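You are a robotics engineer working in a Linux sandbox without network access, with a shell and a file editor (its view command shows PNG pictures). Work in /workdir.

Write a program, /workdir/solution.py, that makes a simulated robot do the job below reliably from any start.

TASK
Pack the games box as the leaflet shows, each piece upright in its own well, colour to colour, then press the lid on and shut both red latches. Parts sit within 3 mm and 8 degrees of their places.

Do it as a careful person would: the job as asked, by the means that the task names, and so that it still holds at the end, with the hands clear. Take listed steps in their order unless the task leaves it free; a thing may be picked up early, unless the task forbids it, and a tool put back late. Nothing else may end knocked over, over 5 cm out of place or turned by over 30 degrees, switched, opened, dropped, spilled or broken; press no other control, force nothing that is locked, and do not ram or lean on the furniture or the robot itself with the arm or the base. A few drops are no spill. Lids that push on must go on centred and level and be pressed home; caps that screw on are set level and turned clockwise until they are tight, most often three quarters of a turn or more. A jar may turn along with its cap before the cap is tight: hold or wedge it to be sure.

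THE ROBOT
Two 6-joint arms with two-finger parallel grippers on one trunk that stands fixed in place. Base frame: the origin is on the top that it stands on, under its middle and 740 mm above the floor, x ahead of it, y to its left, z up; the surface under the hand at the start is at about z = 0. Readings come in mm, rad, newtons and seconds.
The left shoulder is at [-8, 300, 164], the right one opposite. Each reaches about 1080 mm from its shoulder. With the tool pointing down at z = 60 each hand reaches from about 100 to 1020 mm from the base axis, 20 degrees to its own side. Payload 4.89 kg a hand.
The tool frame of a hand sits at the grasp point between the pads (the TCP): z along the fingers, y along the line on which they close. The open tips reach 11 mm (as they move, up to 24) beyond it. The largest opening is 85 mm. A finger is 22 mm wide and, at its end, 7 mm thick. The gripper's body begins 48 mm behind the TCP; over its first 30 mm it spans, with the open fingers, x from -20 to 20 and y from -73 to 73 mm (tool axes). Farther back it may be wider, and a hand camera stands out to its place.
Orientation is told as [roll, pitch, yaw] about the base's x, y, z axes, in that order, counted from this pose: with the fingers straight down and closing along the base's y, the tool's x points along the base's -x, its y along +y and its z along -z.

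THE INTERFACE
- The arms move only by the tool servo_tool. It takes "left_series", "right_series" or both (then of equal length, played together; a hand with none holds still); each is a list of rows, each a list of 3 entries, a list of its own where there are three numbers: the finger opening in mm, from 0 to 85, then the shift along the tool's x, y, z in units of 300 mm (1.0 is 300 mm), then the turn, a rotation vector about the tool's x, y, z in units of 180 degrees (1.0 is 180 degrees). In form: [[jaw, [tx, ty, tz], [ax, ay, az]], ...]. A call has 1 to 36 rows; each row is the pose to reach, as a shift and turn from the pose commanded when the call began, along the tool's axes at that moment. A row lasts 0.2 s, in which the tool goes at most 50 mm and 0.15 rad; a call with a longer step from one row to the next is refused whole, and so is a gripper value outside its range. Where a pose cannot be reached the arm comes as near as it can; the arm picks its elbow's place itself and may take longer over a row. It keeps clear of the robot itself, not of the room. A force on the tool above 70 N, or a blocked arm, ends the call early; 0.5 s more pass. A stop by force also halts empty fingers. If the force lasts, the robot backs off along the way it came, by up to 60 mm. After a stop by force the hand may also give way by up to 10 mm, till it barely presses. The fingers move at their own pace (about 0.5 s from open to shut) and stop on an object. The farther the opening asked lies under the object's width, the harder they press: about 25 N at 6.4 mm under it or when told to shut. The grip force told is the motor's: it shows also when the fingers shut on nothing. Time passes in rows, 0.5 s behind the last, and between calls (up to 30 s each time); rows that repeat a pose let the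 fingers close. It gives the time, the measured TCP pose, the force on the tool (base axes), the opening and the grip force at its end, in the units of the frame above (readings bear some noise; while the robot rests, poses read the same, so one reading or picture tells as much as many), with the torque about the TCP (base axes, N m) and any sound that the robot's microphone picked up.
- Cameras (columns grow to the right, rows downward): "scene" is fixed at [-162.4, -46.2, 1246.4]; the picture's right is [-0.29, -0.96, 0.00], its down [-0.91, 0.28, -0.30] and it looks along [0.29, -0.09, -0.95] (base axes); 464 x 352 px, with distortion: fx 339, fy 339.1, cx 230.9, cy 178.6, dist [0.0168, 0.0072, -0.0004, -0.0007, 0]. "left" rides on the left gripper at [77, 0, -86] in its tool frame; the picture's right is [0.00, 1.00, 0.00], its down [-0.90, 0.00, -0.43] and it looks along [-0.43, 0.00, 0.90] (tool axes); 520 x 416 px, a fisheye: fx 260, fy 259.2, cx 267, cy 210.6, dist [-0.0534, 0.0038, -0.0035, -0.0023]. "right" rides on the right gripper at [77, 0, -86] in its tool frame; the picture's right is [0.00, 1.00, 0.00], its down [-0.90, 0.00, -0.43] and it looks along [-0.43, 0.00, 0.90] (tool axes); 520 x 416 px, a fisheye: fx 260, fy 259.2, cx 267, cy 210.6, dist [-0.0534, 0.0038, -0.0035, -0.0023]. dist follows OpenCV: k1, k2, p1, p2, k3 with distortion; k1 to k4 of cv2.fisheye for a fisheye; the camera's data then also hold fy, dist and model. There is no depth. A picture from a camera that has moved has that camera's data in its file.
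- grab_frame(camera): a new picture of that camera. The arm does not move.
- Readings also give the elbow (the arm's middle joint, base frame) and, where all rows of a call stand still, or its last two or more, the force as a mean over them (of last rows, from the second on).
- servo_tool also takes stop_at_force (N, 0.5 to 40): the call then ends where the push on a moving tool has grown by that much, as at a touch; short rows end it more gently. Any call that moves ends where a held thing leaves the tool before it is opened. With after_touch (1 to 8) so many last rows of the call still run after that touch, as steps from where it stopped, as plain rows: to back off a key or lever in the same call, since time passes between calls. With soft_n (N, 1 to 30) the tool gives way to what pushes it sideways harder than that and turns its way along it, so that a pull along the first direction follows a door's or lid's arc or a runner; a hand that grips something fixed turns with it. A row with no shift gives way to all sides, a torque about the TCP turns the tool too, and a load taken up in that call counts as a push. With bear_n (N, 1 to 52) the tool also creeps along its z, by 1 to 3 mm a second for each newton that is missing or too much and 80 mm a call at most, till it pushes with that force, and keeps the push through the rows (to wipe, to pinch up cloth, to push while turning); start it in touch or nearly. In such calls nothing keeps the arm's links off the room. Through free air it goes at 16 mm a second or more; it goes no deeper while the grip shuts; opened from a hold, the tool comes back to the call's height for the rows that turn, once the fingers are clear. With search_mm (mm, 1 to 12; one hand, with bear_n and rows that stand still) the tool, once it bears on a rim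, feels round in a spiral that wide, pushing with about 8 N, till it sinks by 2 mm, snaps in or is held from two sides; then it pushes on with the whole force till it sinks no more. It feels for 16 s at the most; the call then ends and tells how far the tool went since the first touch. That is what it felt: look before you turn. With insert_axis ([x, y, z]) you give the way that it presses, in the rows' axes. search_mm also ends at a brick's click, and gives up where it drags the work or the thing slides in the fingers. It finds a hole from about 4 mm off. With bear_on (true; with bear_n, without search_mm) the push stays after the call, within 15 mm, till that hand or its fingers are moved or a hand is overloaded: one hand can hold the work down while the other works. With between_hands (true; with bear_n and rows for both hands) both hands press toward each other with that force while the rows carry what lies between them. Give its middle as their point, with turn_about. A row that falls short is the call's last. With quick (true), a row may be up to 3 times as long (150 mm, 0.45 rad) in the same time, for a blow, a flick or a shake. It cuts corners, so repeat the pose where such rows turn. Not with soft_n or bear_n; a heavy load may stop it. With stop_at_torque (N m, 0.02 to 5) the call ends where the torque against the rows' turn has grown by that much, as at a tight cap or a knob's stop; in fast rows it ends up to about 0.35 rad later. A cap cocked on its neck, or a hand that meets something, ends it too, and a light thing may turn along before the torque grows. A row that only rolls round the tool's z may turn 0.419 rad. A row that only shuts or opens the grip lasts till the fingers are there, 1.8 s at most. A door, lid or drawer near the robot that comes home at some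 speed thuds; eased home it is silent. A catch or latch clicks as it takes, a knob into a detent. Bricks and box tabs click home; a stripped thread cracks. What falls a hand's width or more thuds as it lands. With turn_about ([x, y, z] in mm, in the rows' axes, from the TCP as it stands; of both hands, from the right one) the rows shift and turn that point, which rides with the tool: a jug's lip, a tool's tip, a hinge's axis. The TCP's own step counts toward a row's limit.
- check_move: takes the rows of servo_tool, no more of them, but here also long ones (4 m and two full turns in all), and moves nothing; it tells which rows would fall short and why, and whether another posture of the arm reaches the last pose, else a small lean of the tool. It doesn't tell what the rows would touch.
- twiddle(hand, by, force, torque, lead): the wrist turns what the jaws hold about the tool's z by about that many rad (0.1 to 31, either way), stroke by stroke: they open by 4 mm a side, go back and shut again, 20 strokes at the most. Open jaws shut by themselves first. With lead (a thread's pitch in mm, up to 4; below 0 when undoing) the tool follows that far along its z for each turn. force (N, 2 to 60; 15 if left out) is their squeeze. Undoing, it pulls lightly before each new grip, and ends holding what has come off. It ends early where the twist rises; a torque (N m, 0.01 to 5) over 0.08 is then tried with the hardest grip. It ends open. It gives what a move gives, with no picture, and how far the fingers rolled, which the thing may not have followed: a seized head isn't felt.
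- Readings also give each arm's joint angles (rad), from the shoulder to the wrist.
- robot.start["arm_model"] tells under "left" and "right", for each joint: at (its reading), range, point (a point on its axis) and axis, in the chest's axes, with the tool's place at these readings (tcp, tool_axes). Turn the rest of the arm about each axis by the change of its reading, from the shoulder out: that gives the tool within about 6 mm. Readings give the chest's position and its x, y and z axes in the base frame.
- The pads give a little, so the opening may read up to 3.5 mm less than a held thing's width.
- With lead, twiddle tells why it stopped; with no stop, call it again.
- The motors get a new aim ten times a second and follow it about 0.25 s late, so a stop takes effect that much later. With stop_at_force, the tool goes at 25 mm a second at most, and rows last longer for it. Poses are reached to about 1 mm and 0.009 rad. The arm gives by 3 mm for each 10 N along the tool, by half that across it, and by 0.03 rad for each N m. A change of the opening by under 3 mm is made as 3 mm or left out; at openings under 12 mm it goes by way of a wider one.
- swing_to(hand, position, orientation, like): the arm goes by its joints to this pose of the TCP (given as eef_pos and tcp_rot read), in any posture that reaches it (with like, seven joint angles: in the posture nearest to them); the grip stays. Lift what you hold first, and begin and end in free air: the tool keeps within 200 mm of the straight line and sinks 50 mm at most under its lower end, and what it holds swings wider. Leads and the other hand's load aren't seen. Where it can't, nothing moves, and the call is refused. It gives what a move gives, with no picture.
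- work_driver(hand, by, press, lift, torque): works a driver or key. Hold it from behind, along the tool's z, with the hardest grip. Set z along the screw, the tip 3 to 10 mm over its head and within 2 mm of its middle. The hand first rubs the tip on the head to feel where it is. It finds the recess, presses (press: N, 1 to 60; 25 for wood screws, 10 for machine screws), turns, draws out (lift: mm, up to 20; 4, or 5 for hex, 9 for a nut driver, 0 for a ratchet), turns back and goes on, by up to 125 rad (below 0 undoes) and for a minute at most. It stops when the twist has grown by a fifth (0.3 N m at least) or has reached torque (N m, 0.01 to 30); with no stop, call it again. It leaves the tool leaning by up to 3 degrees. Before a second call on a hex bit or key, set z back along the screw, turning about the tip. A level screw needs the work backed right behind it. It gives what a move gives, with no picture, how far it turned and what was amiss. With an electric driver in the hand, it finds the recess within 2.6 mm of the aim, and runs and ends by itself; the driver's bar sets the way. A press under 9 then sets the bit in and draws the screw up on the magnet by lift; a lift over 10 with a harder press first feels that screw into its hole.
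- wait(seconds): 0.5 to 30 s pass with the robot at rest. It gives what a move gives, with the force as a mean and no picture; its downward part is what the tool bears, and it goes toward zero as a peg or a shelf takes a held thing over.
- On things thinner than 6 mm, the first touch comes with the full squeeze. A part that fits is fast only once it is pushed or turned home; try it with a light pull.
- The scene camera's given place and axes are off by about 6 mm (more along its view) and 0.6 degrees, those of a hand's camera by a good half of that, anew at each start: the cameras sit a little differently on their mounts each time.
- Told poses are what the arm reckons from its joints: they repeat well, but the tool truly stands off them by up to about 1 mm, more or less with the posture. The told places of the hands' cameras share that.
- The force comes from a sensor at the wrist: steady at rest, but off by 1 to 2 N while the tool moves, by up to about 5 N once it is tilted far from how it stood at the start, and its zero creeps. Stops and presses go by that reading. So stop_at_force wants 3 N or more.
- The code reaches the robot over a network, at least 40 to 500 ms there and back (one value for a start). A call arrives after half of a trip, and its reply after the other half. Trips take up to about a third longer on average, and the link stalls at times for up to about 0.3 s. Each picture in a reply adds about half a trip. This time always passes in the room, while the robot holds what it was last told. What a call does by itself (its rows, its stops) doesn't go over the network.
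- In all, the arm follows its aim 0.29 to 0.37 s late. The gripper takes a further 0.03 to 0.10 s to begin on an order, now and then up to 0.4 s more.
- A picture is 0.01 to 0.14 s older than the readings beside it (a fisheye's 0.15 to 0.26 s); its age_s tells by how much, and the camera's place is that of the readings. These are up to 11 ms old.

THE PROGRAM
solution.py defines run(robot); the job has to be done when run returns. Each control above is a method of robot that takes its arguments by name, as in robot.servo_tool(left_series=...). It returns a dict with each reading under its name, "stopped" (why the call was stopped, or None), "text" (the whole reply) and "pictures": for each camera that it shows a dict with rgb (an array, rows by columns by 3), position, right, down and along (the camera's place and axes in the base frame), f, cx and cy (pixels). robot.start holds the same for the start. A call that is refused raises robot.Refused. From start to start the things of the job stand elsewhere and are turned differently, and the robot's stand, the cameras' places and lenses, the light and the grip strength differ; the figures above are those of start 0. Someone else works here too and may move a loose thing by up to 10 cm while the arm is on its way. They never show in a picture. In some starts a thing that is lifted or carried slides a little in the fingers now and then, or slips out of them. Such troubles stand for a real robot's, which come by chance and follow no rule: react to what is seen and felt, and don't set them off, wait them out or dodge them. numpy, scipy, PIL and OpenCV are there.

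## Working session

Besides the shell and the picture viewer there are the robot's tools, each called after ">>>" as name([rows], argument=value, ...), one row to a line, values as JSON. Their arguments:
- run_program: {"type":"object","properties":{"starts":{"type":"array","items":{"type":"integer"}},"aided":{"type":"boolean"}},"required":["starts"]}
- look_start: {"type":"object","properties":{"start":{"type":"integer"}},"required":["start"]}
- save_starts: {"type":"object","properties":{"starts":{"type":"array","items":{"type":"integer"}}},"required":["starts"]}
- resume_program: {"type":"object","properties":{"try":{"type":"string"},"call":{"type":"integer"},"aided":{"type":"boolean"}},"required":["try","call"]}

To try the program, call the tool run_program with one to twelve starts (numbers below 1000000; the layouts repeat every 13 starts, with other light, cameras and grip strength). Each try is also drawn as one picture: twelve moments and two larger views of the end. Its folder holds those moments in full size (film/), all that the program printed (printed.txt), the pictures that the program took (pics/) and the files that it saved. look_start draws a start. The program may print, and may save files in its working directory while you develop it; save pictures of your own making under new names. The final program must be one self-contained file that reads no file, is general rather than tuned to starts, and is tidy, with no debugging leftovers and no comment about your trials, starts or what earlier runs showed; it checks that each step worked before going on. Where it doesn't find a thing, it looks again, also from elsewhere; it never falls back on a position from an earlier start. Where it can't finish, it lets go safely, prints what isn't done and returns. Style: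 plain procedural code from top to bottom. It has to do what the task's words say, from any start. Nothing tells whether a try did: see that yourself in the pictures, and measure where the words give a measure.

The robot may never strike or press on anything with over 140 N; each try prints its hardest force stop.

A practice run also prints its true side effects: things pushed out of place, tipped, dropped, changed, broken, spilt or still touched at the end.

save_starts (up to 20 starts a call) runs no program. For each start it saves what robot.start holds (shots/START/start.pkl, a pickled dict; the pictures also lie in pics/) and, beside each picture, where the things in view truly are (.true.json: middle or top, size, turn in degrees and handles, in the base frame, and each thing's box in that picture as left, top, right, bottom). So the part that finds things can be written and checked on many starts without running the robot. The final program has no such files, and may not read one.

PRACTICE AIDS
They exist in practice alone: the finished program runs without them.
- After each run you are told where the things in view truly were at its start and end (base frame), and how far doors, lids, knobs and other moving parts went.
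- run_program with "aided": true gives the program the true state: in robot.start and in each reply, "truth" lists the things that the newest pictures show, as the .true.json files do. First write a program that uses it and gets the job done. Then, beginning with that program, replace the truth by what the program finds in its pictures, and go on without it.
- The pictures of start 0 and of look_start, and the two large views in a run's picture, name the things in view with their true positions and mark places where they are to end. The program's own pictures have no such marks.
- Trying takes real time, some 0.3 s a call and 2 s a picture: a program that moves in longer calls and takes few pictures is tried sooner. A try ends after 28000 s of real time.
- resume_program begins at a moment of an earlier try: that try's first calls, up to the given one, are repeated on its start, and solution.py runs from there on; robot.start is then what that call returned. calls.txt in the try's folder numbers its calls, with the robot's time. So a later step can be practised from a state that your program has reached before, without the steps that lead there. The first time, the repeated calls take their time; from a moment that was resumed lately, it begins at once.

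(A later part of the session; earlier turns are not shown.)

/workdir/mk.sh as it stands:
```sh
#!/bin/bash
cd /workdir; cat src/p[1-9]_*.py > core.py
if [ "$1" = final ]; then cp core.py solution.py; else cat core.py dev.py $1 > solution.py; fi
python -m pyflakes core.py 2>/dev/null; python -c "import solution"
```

```bash
cd /workdir && cat src/p7*.py; cat dev.py ed.py res.sh vt.py
```

```text
# ---------------------------------------------------------------- the job

def find_everything(robot):
    views = []
    for hand in ("left", "right"):
        own = list(survey_views(robot, hand))
        state["table"][hand] = table_colour(own)
        views += own
    for name in ("leaflet", "ball", "lid", "box", "insert", "cards", *list(PIECES)[:-1]):
        find(name, views)
    for name in ("leaflet", "lid", "box", "insert", *PIECES):
        if name not in state["things"]:
            search(robot, name)


def hand_for(name):
    """The hand that reaches farthest round a thing."""
    yaws = np.arange(0, 360, 30)
    return max(SIDE, key=lambda hand: len(viewpoints(hand, frame_of(name), 135, yaws)) + 2 * (hand == state["hand"]))


def grip_seen(robot, hand, leeway):
    """Look whether the held thing has slid in the fingers, and correct the grip. Returns the view."""
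    view, name, tool = look(robot, hand), state["held"], measured_frame(hand)
    if not holds(hand, name, state["grip"]):
        raise Setback(f"the {name} is no longer held properly")
    frame, support, _ = fit(view, name, frame_of(name), leeway, tool[1])
    if support > 0.5:
        state["grip"] = relative(tool, frame)
    return view


def pack_insert(robot):
    hand = hand_for("insert")
    bring_in(robot, hand)
    view = observe(robot, hand, "box")
    if label_end(view) > 0:
        state["things"]["box"] = turned(frame_of("box"), 180)
    goal = compose(frame_of("box"), flat_frame(0, 0, BOX_FLOOR, 0))
    hand = take(robot, "insert", [goal])
    rise(robot, hand, 30)
    travel(robot, hand, shifted(pose_for(goal, state["grip"]), z=75))
    grip_seen(robot, hand, (10, 2, 6, 1, 10, 2))
    pose = pose_for(goal, state["grip"])
    slide(robot, hand, shifted(pose, z=70))
    if lower(robot, hand, pose, 12, force=4) > 3:
        raise Setback("the insert does not go down into the box")
    release(robot, hand, goal)
    view = observe(robot, hand, "insert")
    if not seen_again(view, "box") or gap_between(frame_of("box"), frame_of("insert")) > 3:
        raise Setback("the insert is not in the middle of the box")


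def sits_in_well(view, name):
    frame, support, _ = fit(view, name, well_frame(name), (6, 6, 0, 0, 0, 0), reaches=(3, 2))
    return support > 0.4 and gap_between(frame, well_frame(name)) < 2.5


def pack_piece(robot, name):
    hand = take(robot, name, alike_frames(name, well_frame(name)))
    lift_out(robot, hand, 20)
    turn = relative(well_frame(name), best_goal(hand, name, state["grip"], alike_frames(name, well_frame(name)))[1])
    travel(robot, hand, shifted(pose_for(compose(well_frame(name), turn), state["grip"]), z=HOVER + 10))
    believed = frame_of("insert")
    view = grip_seen(robot, hand, (0, 0, 0, 0, 0, 0))
    if not seen_again(view, "insert"):
        raise Setback("the insert is not to be seen")
    state["things"]["box"] = compose(frame_of("insert"), relative(believed, frame_of("box")))
    pose = pose_for(compose(well_frame(name), turn), state["grip"])
    slide(robot, hand, shifted(pose, z=HOVER))
    height = lower(robot, hand, pose, WELL_DEPTH + 3)
    if height > 3:
        state["reading"] = robot.servo_tool(**{hand + "_series": [[0, [0, 0, 0], [0, 0, 0]]] * 3}, bear_n=6, search_mm=4,
                                            insert_axis=(measured_frame(hand)[1].T @ [0, 0, -1]).tolist())
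        height = measured_pose(hand)[2] - pose[2]
    if height > 3:
        raise Setback(f"the {name} does not go into its well")
    release(robot, hand, well_frame(name), HOVER + 10)
    state["packed"].append(name)
    view = look(robot, hand)
    if not (seen_again(view, "insert") and sits_in_well(view, name)):
        state["packed"].remove(name)
        raise Setback(f"the {name} does not stand in its well")


def put_lid_on(robot):
    seat = flat_frame(0, 0, LID_SEAT, 0)
    hand = plan_grip("lid", alike_frames("lid", compose(frame_of("box"), seat)))[0]
    observe(robot, hand, "box")
    goals = alike_frames("lid", compose(frame_of("box"), seat))
    hand = take(robot, "lid", goals)
    rise(robot, hand, 25)
    goal = best_goal(hand, "lid", state["grip"], goals)[1]
    travel(robot, hand, shifted(pose_for(goal, state["grip"]), z=30), heights=(0, 150, 210))
    grip_seen(robot, hand, (10, 2, 3, 1, 5, 2))
    pose = pose_for(goal, state["grip"])
    if lower(robot, hand, pose, 20, force=6) > 4:
        raise Setback("the lid does not go down onto the box")
    release(robot, hand, goal, 30)


def roomiest(hand, place, yaw):
    """The better of the two opposite poses for pressing on the covered box with shut fingers."""
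    poses = np.array([[*place, yaw + turn, 0] for turn in (0, 180)])
    room = room_above(hand, poses, 0, obstacles("lid", "box", "insert", *PIECES))
    return poses[np.argmax(np.minimum(room, 20) - 0.01 * np.abs(unwound(hand, poses)[:, 3] - measured_pose(hand)[3]))]


def press_lid(robot):
    hand, lid = state["hand"], frame_of("lid")
    pose = roomiest(hand, to_base(lid, [0, 0, STRAP_HEIGHT + tip_reach(0)]), yaw_of(lid))
    travel(robot, hand, shifted(pose, z=20), opening=0, heights=[0, 150])
    slide(robot, hand, shifted(pose, z=-12), step=1.5, stop_at_force=22)
    height = measured_pose(hand)[2] - pose[2]
    rise(robot, hand, 40)
    if height > 1.5:
        raise Setback("the lid is not home")
    state["box_home"] = frame_of("box")


def latch_stroke(box, end, aside, yaw):
    """The poses in which a finger's edge scoops a latch up and round, and pushes it home."""
    hinge = latch_frame(box, end, 0)
    return np.array([[*to_base(hinge, [out + 11, aside, up + 24]), yaw_of(hinge) + yaw, 0] for out, up in LATCH_PATH])


def plan_latch(box, end):
    """The best way to work one latch of a box that stands so: (room, hand, poses)."""
    solids = obstacles("box", "lid", "insert", *PIECES)
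    options = []
    for hand in SIDE:
        for aside in (0, -20, 20):
            for yaw in (0, 180):
                poses = latch_stroke(box, end, aside, yaw)
                room = clearance(hand, np.vstack([shifted(poses[0], z=70), poses[::3]]), 20, solids).min()
                options.append((min(room, 12) - 0.1 * abs(aside) - 3 * (hand != state["hand"]), room, hand, poses))
    return max(options, key=lambda option: option[0])[1:]


def box_under_lid():
    return compose(frame_of("lid"), flat_frame(0, 0, -LID_SEAT, 0))


def drag_box(robot, shift):
    """Slide the covered box over the table by its lid's strap."""
    lid = frame_of("lid")
    goal = (lid[0] + shift, lid[1])
    hand = take(robot, "lid", [goal])
    slide(robot, hand, shifted(measured_pose(hand), *shift), step=4, stop_at_force=15)
    release(robot, hand, frame_of("lid"))
    state["things"]["box"] = box_under_lid()


def make_room(robot, end):
    """Move the box by the least that lets a hand at a latch, and if possible at both."""
    box = frame_of("box")
    solids = obstacles("box", "lid", "insert", *PIECES) + robot_feet()
    shifts = [about_z(angle) @ [distance, 0, 0] for distance in range(10, 81, 10) for angle in range(0, 360, 45)]
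    for ends in ((-1, 1), [end]):
        for shift in shifts:
            there = (box[0] + shift, box[1])
            balls = moved_balls(there, balls_of("box"))
            if (distance_to(solids, balls[:, :3]) > balls[:, 3]).all() and all(plan_latch(there, e)[0] > 7 for e in ends):
                drag_box(robot, shift)
                return
    raise Setback("there is no room at the latches")


def latch_angle(view, end):
    """How far a latch stands open, going by its hook if that shows over the lid."""
    shut = latch_frame(frame_of("box"), end, 0)
    frame, support, _ = fit(view, "hook", latch_frame(frame_of("box"), end, 5), (0, 1, 0, 0, 20, 0), shut[1])
    return Rotation.from_matrix(shut[1].T @ frame[1]).as_rotvec(degrees=True)[1] if support > 0.7 else LATCH_OPEN


def raise_latch(robot, hand, poses):
    bring_in(robot, hand)
    travel(robot, hand, shifted(poses[0], z=70), opening=20)
    if slide(robot, hand, poses[0], step=5, stop_at_force=6):
        raise Setback("the fingers met something beside the latch")
    play(robot, hand, poses[1:], stop_at_force=8)
    slide(robot, hand, poses[-2])
    rise(robot, hand, 25)


def snap_latch(robot, end):
    """Bear on a raised latch's hook and roll it over its catch; a level push would only shove the box."""
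    hand, hinge = state["hand"], latch_frame(frame_of("box"), end, 0)
    pose = roomiest(hand, to_base(hinge, [-0.5, 0, HOOK_HEIGHT + 5 + tip_reach(0)]), yaw_of(hinge))
    travel(robot, hand, shifted(pose, z=15), opening=0, heights=[0, 150])
    settle(robot, hand, pose)
    play(robot, hand, [shifted(pose, *(-inward * hinge[1][:, 0])) for inward in [0] * 6 + [1, 2, 3, 4, 5, 5.5, 5.5]], bear_n=8)
    rise(robot, hand, 30)


def shut_latches(robot):
    for _ in range(8):
        view = observe(robot, state["hand"], "lid")
        state["things"]["box"] = box_under_lid()
        angle, end = max((latch_angle(view, end), end) for end in (-1, 1))
        if angle < 3.5:
            return
        if angle > 14:
            room, hand, poses = plan_latch(frame_of("box"), end)
            if room < 4:
                make_room(robot, end)
                continue
            raise_latch(robot, hand, poses)
        snap_latch(robot, end)
    raise Setback("a latch is still open")


def return_box(robot):
    """Slide the box back if it had to be moved for its latches."""
    for _ in range(3):
        shift = (state["box_home"][0] - frame_of("box")[0]) * [1, 1, 0]
        if np.linalg.norm(shift) < 20:
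            return
        drag_box(robot, shift)
        shut_latches(robot)
    raise Setback("the box is not back in its place")


def attempt(robot, step, *details):
    """Do a step, with a few more goes if it meets a setback. Tells whether it worked."""
    for _ in range(4):
        try:
            step(robot, *details)
            return True
        except (Setback, robot.Refused) as trouble:
            print("Setback:", trouble)
            let_go(robot)
    return False


def run(robot):
    state.update(reading=robot.start, hand=None, held=None, things={}, packed=[], table={}, calibrated=set(),
                 jaw=dict.fromkeys(SIDE, 85.0), pictures=dict.fromkeys(SIDE, 0),
                 bias={hand: np.zeros(3) for hand in SIDE}, mount={hand: np.zeros(6) for hand in SIDE})
    steps = [("finding the things", find_everything), ("the insert", pack_insert),
             *[(f"the {name}", pack_piece, name) for name in PIECES],
             ("the lid", put_lid_on), ("pressing the lid home", press_lid), ("the latches", shut_latches),
             ("sliding the box back", return_box)]
    while steps and attempt(robot, *steps[0][1:]):
        steps.pop(0)
    if steps:
        print("Not done:", ", ".join(step[0] for step in steps))
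    else:
        print("The box is packed, its lid is on and both latches are shut.")


# ======== development tail
import pickle as _pk, traceback as _tb, time as _time
np.set_printoptions(suppress=True,precision=1,linewidth=200)
_N=[0]; _T=[]
def _log(*a):
    with open('log.txt','a') as f: _print('%5.0f'%state['reading']['clock'],*a,file=f)
_print=print
def print(*a):
    _print(*a); _log(*a,'L%d C%d'%(_N[0]-1,_C[0]))
def _fs(f): return '(%.1f,%.1f,%.1f,%.1f)'%(*f[0],yaw_of(f))
_look=look
def look(robot,hand):
    import sys
    v=_look(robot,hand); tag=sys._getframe(1).f_code.co_name+'<'+sys._getframe(2).f_code.co_name
    st={k:x for k,x in state.items() if k!='reading'}; st['reading']={k:x for k,x in state['reading'].items() if k!='pictures'}
    _pk.dump(dict(view=dict(v,rgb=v['rgb'].astype(np.uint8)),state=st,tag=tag,truth=_T[-1] if _T else None,calls=_C[0]),open('look%03d.pkl'%_N[0],'wb')); _N[0]+=1
    return v
_C=[0]
class _R:
    def __init__(s,r): s.r=r; s.Refused=r.Refused; s.start=r.start
    def __getattr__(s,k):
        def f(**kw):
            _C[0]+=1; o=getattr(s.r,k)(**kw)
            if o.get('truth') and k=='grab_frame': _T.append(o['truth'])
            if o.get('heard'): _log('      heard',o['heard'],'call',_C[0])
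            if o.get('stopped') and 'changed by as much' not in o['stopped']: _log('      stopped',o['stopped'][:150],'call',_C[0])
            if 'search_mm' in kw: _log('      search:',[l for l in o['text'].split('\n') if 'touch' in l or 'search' in l or 'felt' in l][:1])
            return o
        return f
def _wrap(name,fmt):
    f=globals()[name]
    def g(*a,**k):
        r=f(*a,**k); s=fmt(r,*a,**k)
        if s: _log(name,s)
        return r
    globals()[name]=g
_wrap('mount_from',lambda r,*a:'%s %s q%.2f'%(r[0][:3],np.degrees(r[0][3:]).round(2).tolist(),r[2]))
_wrap('take',lambda r,robot,name,*a:'%s %s %s w%.1f dx%.1f L%d C%d'%(name,r,measured_pose(r),measured_width(r),state['grip'][0][0],_N[0]-1,_C[0]))
_wrap('lower',lambda r,robot,hand,pose,*a,**k:'%.1f at %s miss %s L%d'%(r,pose,(measured_pose(hand)-pose)[:2],_N[0]-1))
_wrap('latch_angle',lambda r,v,e:'%d %.1f L%d C%d'%(e,r,_N[0]-1,_C[0]))
_wrap('press_lid',lambda r,*a:'C%d'%_C[0])
_wrap('snap_latch',lambda r,robot,e:'%d C%d'%(e,_C[0]))
_wrap('search',lambda r,robot,n:'%s %s L%d'%(n,_fs(frame_of(n)),_N[0]-1))
_wrap('drag_box',lambda r,robot,s:'%s'%s)
_wrap('find_everything',lambda r,*a:' '.join('%s(%.0f,%.0f)'%(n.replace(' pawn','P').replace(' tub','T'),*f[0][:2]) for n,f in state['things'].items()))
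_run=run
def run(robot):
    t=_time.process_time()
    try: _run(_R(robot))
    except Exception: print(_tb.format_exc()[-900:])
    print('cpu %.0f looks %d calls %d'%(_time.process_time()-t,_N[0],_C[0]))
def sub(f,old,new,cnt=1):
    f='/workdir/src/'+{1:'p1_head',2:'p2_things',3:'p3_see',4:'p4_plan',5:'p5_move',6:'p6_hold',7:'p7_job'}[f]+'.py'
    s=open(f).read(); assert old in s,(f,old); open(f,'w').write(s.replace(old,new) if cnt==0 else s.replace(old,new,cnt))
def func(f,name,new):
    import re
    f='/workdir/src/'+{1:'p1_head',2:'p2_things',3:'p3_see',4:'p4_plan',5:'p5_move',6:'p6_hold',7:'p7_job'}[f]+'.py'
    s=open(f).read(); a=s.index('def %s('%name); m=re.search(r'\n\n\n(?=\S)',s[a:]); b=a+m.start() if m else len(s.rstrip('\n'))
    open(f,'w').write(s[:a]+new.strip('\n')+s[b:] if new.strip() else s[:a].rstrip('\n')+s[b:])
#!/bin/bash
# res.sh RUN LOOK experiment.py : experiment defines go(robot)
cd /workdir; python - "$@" <<'P'
import sys,pickle,glob,base64,zlib
d=pickle.load(open(glob.glob(f'runs/{sys.argv[1]}*')[0]+'/look%03d.pkl'%int(sys.argv[2]),'rb'))
print('call',d['calls'],d['tag'])
open('/tmp/res.py','w').write(open(sys.argv[3]).read()+'''
def _run(robot):
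    import base64,zlib
    state.update(_pk.loads(zlib.decompress(base64.b64decode(%r)))); state['reading']=robot.start; _C[0]=%d
    go(robot)
'''%(base64.b64encode(zlib.compress(pickle.dumps(d['state']))),d['calls']))
P
./mk.sh /tmp/res.py
import pickle,time,sys,glob
exec(''.join(open(f).read() for f in sorted(glob.glob('/workdir/src/p[1-9]_*.py'))))
from cam import sheet
np.set_printoptions(suppress=True,precision=2,linewidth=200)
def fresh():
    state.clear(); state.update(hand='right', held=None, things={}, packed=[], table={}, calibrated=set(),jaw=dict.fromkeys(SIDE, 85.0), pictures=dict.fromkeys(SIDE, 0),bias={hand: np.zeros(3) for hand in SIDE}, mount={hand: np.zeros(6) for hand in SIDE})
def mkview(sh):
    pic=sh['pic']; b=hand_balls(sh['width']); b[:,:3]=to_base((sh['p'],sh['R']),b[:,:3])
    return dict(pic,rgb=pic['rgb'].astype(np.float32),axes=np.array([pic['right'],pic['down'],pic['along']]),hand=sh['hand'],balls=b,tag=sh['tag'],truth=sh['truth'],tool=(sh['p'],sh['R']))
def load(S):
    fresh(); V=[mkview(s) for s in S]
    for h in SIDE:
        vs=[v for v in V if v['hand']==h and v['tag']=='survey'] or [v for v in V if v['hand']==h]
        if vs: state['table'][h]=table_colour(vs)
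    return V
def getlook(run,i):
    d=pickle.load(open(glob.glob(f'/workdir/runs/{run}*')[0]+'/look%03d.pkl'%i,'rb')); state.clear(); state.update(d['state'])
    return dict(d['view'],rgb=d['view']['rgb'].astype(np.float32),tag=d['tag'],truth=d['truth'],calls=d['calls'])
def nlooks(run): return len(glob.glob(glob.glob(f'/workdir/runs/{run}*')[0]+'/look*.pkl'))
def rgb(v,g=1.2): return np.clip(v['rgb']*g,0,255).astype(np.uint8)
def draw(view,name,frame,sc=3,edges=None,pad=14,im=None):
    if edges is None: edges=find_edges(view,name,frame,2)
    u=pixels(view,to_base(frame,edges[0]))
    big=cv2.resize(np.clip(view['rgb']*1.3,0,255).astype(np.uint8),None,fx=sc,fy=sc,interpolation=cv2.INTER_CUBIC)
    m=edge_misses(view,frame,edges)
    for p,w,e,pl in zip(u,edges[3],m,edges[2]):
        c=(0,255,0) if (w>.2 and abs(e)<.8) else ((255,255,0) if w>.2 else (255,0,255))
        cv2.circle(big,tuple(np.round(((p+.5)*sc-.5)*16).astype(int)),12 if sc>2 else 8,c,-1,cv2.LINE_AA,4)
    if not len(u): return big
    a=np.maximum((u.min(0)-pad)*sc,0).astype(int); b=((u.max(0)+pad)*sc).astype(int)
    return big[a[1]:b[1],a[0]:b[0]]
TN={'insert':'wooden insert','box':'games box','lid':'games box lid','leaflet':'games box leaflet','ball':'tennis ball','die':'die','tub':'counter tub','pawn':'pawn','shaker':'dice shaker','timer':'sand timer','cards':'card pack'}
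```

```bash
cd /workdir && cat t15.py t16.py t11.py t12.py e21.py; ls runs | tail -30; ls shots
```

```text
from vt import *
import re,collections
out,ja=pickle.load(open('runs/027_start14/cm.pkl','rb'))
C=collections.Counter(); S=[]
for z,rows,t in out:
    m=re.search(r'fall short: row ([\d, ]+)\(row (\d+): ([^;)]*)',t)
    if not m: why='ok' if not t.startswith('REF') else t[:60]; k=len(rows)
    else: why=m.group(3); k=int(m.group(2))-1
    cl=clearance('left',rows[:k+1],37,[])
    C[z,why,'route' if k<len(rows)-5 else '', 'model ok' if cl.min()>1.5 else 'model no']+=1
    S.append((z,rows,k,why))
if __name__=='__main__':
  for k in sorted(C): print(k,C[k])
  print(out[0][2],out[5][2])
from t15 import *
P=[];Y=[];W=[]
for z,r,k,w in S:
    if 'joint 6' in w or 'joint 3' in w: continue
    for i in range(max(len(r)-5,0),k): P.append(r[i]);Y.append(0);W.append((z,'ok'))
    if w!='ok': P.append(r[k]);Y.append(1);W.append((z,w[19:24]))
P=np.array(P);Y=np.array(Y);Z=np.array([w[0] for w in W]);WH=np.array([w[1] for w in W])
cl=clearance('left',P,37,[])
ax=tool_axes(P)
def seg(c,b0,b1,z0,z1):
    pts=P[:,None,:3]-np.linspace(b0,b1,12)[None,:,None]*ax[:,None,:,2]
    return np.hypot(np.linalg.norm(pts[...,:2]-c,axis=2),np.maximum(np.maximum(pts[...,2]-z1,z0-pts[...,2]),0)).min(1)
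if __name__=='__main__':
  for zone,c,wh in ((0,BASE['right'],'the r'),(0,BASE['right'],'the o'),(2,BASE['left'],'the r')):
    m=(Z==zone)&(((Y==0))|((WH==wh)&(cl>1.5))); res=[]
    for b0 in (0,30,60,90,120,160,200,242):
      for b1 in (120,160,200,242,290):
        if b1<b0: continue
        for z1 in (40,70,100,130,164,200,240,300,400,600):
            d=seg(c,b0,b1,0,z1); R=d[m&(Y==1)].max(); res.append((int((d[m&(Y==0)&(cl>1.5)]<R).sum()),b0,b1,z1,round(R)))
    print(zone,wh,(m&(Y==1)).sum(),(m&(Y==0)&(cl>1.5)).sum(),sorted(res)[:6])
from vt import *
from ds import D,truth
TH=pickle.load(open('things.pkl','rb'))
def setpose(hand,pose):
    state['reading'][hand+'_eef_pos']=pose[:3].copy(); state['reading'][hand+'_tcp_rot']=Rotation.from_matrix(tool_axes(pose)*[-1,1,-1]).as_euler('xyz')
for s in (map(int,sys.argv[1:]) if sys.argv[1:] else TH):
    fresh(); state['things']=dict(TH[s]); state['reading']={}; t0=time.time()
    t=[t for t in truth(s) if t['name']=='games box'][0]
    if abs(wrap(yaw_of(frame_of('box'))-t['yaw']))>90: state['things']['box']=turned(frame_of('box'),180)
    setpose('right',sweep_pose('right',-10)); setpose('left',sweep_pose('left',-10))
    o=[]
    for n in ['insert',*PIECES,'lid']:
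        goals=[compose(frame_of('box'),flat_frame(0,0,4,0))] if n=='insert' else alike_frames(n,compose(frame_of('box'),flat_frame(0,0,LID_SEAT,0))) if n=='lid' else alike_frames(n,well_frame(n))
        try: hand,pose,op=plan_grip(n,goals)
        except Setback as e: o.append('!!'+str(e)); goal=goals[0]
        else:
            if hand!=state['hand']: setpose(hand,sweep_pose(hand,-10))
            state['hand']=hand; w=(width_in(n,relative(tool_frame(pose),frame_of(n))),op)
            r0=clearance(hand,pose,w[1],obstacles(n))[0]
            r1=best_route(hand,measured_pose(hand),shifted(pose,z=100 if n=='lid' else HOVER),w[1],obstacles())[1]
            grip=relative(tool_frame(pose),frame_of(n)); m,goal=best_goal(hand,n,grip,goals)
            state.update(held=n,grip=grip); setpose(hand,pose)
            gp=pose_for(goal,grip)
            r2=best_route(hand,shifted(pose,z=25),shifted(gp,z={'insert':75,'lid':30}.get(n,55)),w[0],obstacles(),carried_balls(),**({'heights':(0,150,210)} if n=='lid' else {}))[1]
            o.append('%s:%s%s%s %.0f/%.0f/%.0f/%.0f'%(n[:3],hand[0].upper(),("o%.0f"%grip[0][0] if abs(grip[0][0])>.1 and not pose[4] else "")+("t" if op-w[0]<9 else "")+("E" if w[0]>60 else ""),'' if not pose[4] else int(pose[4]),r0,r1,r2,m))
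            state['held']=None; setpose(hand,shifted(gp,z=55))
        state['things'][n]=goal
        if n in PIECES: state['packed'].append(n)
    print(s%13,round(time.time()-t0),' '.join(o),'| latch',[(round(r),h[0]) for r,h,p in (plan_latch(frame_of('box'),e) for e in (-1,1))])
exec(open('t11.py').read().split('for s in')[0])
def why(hand,pose,opening,names=None,load=None):
    o={'none':clearance(hand,pose,opening,[],load)[0]}
    for n in state['things']:
        c=clearance(hand,pose,opening,solids_of(n,frame_of(n)),load)[0]
        if c<o['none']-.01 and c<25: o[n]=c
    return {k:round(v) for k,v in o.items()}
if __name__=='__main__':
  for s,n in ((13,"first die"),):
    fresh(); state['things']=dict(TH[s]); state['reading']={}
    setpose('right',sweep_pose('right',-10)); setpose('left',sweep_pose('left',-10))
    t=[t for t in truth(s) if t['name']=='games box'][0]
    if abs(wrap(yaw_of(frame_of('box'))-t['yaw']))>90: state['things']['box']=turned(frame_of('box'),180)
    state['things']['insert']=compose(frame_of('box'),flat_frame(0,0,4,0))
    state['packed']=list(PIECES)[:list(PIECES).index(n)]
    print(s,n,frame_of(n)[0],yaw_of(frame_of(n)),well_frame(n)[0])
    if s==13:
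        hand,pose,_=plan_grip(n,alike_frames(n,well_frame(n))); print(hand,pose)
        r,room=best_route(hand,measured_pose(hand),shifted(pose,z=45),38,obstacles())
        for p in r[::2]: print(p,why(hand,p,38))
        continue
    for hand in SIDE:
        for pose,d in grips_on(n):
            if abs(pose[4])>0 or d>0: continue
            grip=relative(tool_frame(pose),frame_of(n))
            print(hand,pose,why(hand,pose,GRIPS[kind_of(n)][1]),[why(hand,pose_for(g,grip),GRIPS[kind_of(n)][0]+8) for g in alike_frames(n,well_frame(n))][:2])
def ang(robot,hand):
    v=look(robot,hand); return [(t['name'][10:12],[x for k,x in t.items() if 'to' in k or 'angle' in k or 'turn' in k or 'joint' in k]) for t in _T[-1] if 'latch' in t['name']]
def go(robot):
    view=observe(robot,'left','lid'); state['things']['box']=box_under_lid()
    print([t for t in _T[-1] if 'latch' in t['name']])
    end=max((latch_angle(view,e),e) for e in (-1,1))[1]
    room,hand,poses=plan_latch(frame_of('box'),end); hinge=latch_frame(frame_of('box'),end,0)
    print(room,hand,poses[0],hinge[0])
    travel(robot, hand, shifted(poses[0], z=70), opening=20)
    slide(robot, hand, poses[0], step=5, stop_at_force=6)
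    for p in poses[1:]:
        s=play(robot,hand,[p],stop_at_force=8)
        print(to_local(hinge,measured_pose(hand)[:3])-[11,0,24],measured_force(hand),s,ang(robot,hand))
    slide(robot, hand, poses[-2]); print(ang(robot,hand))
    rise(robot, hand, 25); print(ang(robot,hand))
018_start13
019_start13
020_start14
020_start15
020_start16
020_start17
020_start18
020_start19
020_start20
020_start21
020_start22
020_start23
020_start24
020_start25
021_start23
022_start14
022_start19
023_start17
024_start17
025_start13
025_start14
025_start15
025_start16
025_start18
025_start19
025_start20
025_start21
026_start14
027_start14
028_start16
0
1
10
11
12
2
3
4
5
6
7
8
9
```

```bash
cd /workdir && cat e20.py | head -40; for r in 025_start15 025_start20; do grep -n -i -B2 -A4 "left the\|slip" runs/$r/log.txt | head -24; done; grep -l "left the" runs/*/log.txt; cat t17.py
```

```text
def go(robot):
    hand='left'; rng=np.random.default_rng(0); out=[]
    travel(robot,hand,np.array([380,-50,210,-40,0.]))
    start=measured_pose(hand)
    for zone,(c,r0,r1,n) in enumerate([(BASE['right'],90,230,350),((0,0),50,200,350),(BASE['left'],110,330,300)]):
        k=0
        while k<n:
            a=rng.uniform(-np.pi,np.pi); xy=np.array(c)+rng.uniform(r0,r1)*np.array([np.cos(a),np.sin(a)])
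            if xy[0]<-60 or xy[1]<-480 or xy[1]>520: continue
            pose=unwound(hand,np.array([*xy,40,rng.uniform(-180,180),rng.choice([0,0,12,22,-12])]))
            cl=clearance(hand,pose,37,[])[0]
            if not -25<cl<45: continue
            k+=1
            route,room=best_route(hand,start,shifted(pose,z=110),37,[])
            rows=np.vstack([route[2::3],[shifted(pose,z=z) for z in (110,70,45,20,0)]])[-36:]
            try: r=robot.check_move(left_series=rows_for(hand,rows))
            except robot.Refused as e: r={'text':'REF '+str(e)}
            out.append((zone,rows,r['text']))
    _pk.dump((out,state['reading']['right_joint angles']),open('cm.pkl','wb'))
17-  409 lower 1.0 at [ 208.4  137.8   48.4 -150.3    0. ] miss [ 0.4 -0.7] L33
18-  428 take yellow pawn left [  75.6 -186.9   41.8 -179.8  -12.2] w14.0 dx8.9 L35 C192
19:  429       stopped stopped in row 4 (left hand): the held thing left the tool; the commanded pose is now the measured one call 194
20:  431 Setback: the left hand did not arrive: stopped in row 4 (left hand): the held thing left the tool; the commanded pose is now the measured one L35 C194
21-  447 search yellow pawn (25.8,-172.4,0.0,0.0) L37
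22-  476 search yellow pawn (27.3,-171.7,0.0,0.0) L39
23-  485 search yellow pawn (27.6,-172.0,0.0,0.0) L41
24-  494 search yellow pawn (27.4,-171.6,0.0,0.0) L43
32-  620 mount_from [ 1.3  1.8 -9.3] [0.03, 0.26, -0.08] q0.93
33-  637 take lid left [317.5 461.2  34.6  -3.4  -0.3] w26.9 dx0.4 L55 C344
34:  637       stopped stopped in row 2 (left hand): the held thing left the tool; the commanded pose is now the measured one call 345
35-  643 Setback: the lid is no longer held properly L56 C348
36-  647 Setback: no room to take the lid L56 C351
37-  650 Setback: no room to take the lid L56 C353
38-  652 Setback: no room to take the lid L56 C355
runs/025_start15/log.txt
runs/025_start20/log.txt
from vt import *
import os
runs=sorted(os.path.basename(r) for p in sys.argv[1:] for r in glob.glob('runs/'+p+'*'))
for r in runs:
    o=[]
    for i in range(nlooks(r)):
        v=getlook(r,i)
        if not v['tag'].startswith('grip_seen') or not v['truth']: continue
        n=state['held']; f0=frame_of(n); tool=measured_frame(v['hand']); h=SIZES[kind_of(n)][2]/2
        c=to_base(f0,[0,0,h]); d=min((t['centre']-c for t in v['truth'] if t['name']==TN[kind_of(n)]),key=np.linalg.norm,default=np.full(3,99))
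        if n in PIECES:
            f,s,e=fit(v,n,f0,(0,0,8,0,0,0),np.eye(3),(7,4,2)); 
            o.append('%s%s %.0f,%.0f|%.1f s%.1f n%d'%(n[:3],'*' if abs(measured_pose(v['hand'])[4])>4 else '',(d@tool[1])[0],d[2],f[0][2]-f0[0][2],s,len(e[0])))
        else: o.append('%s %.0f,%.0f'%(n[:3],(d@tool[1])[0],d[2]))
    print(r[-2:],'; '.join(o))
```

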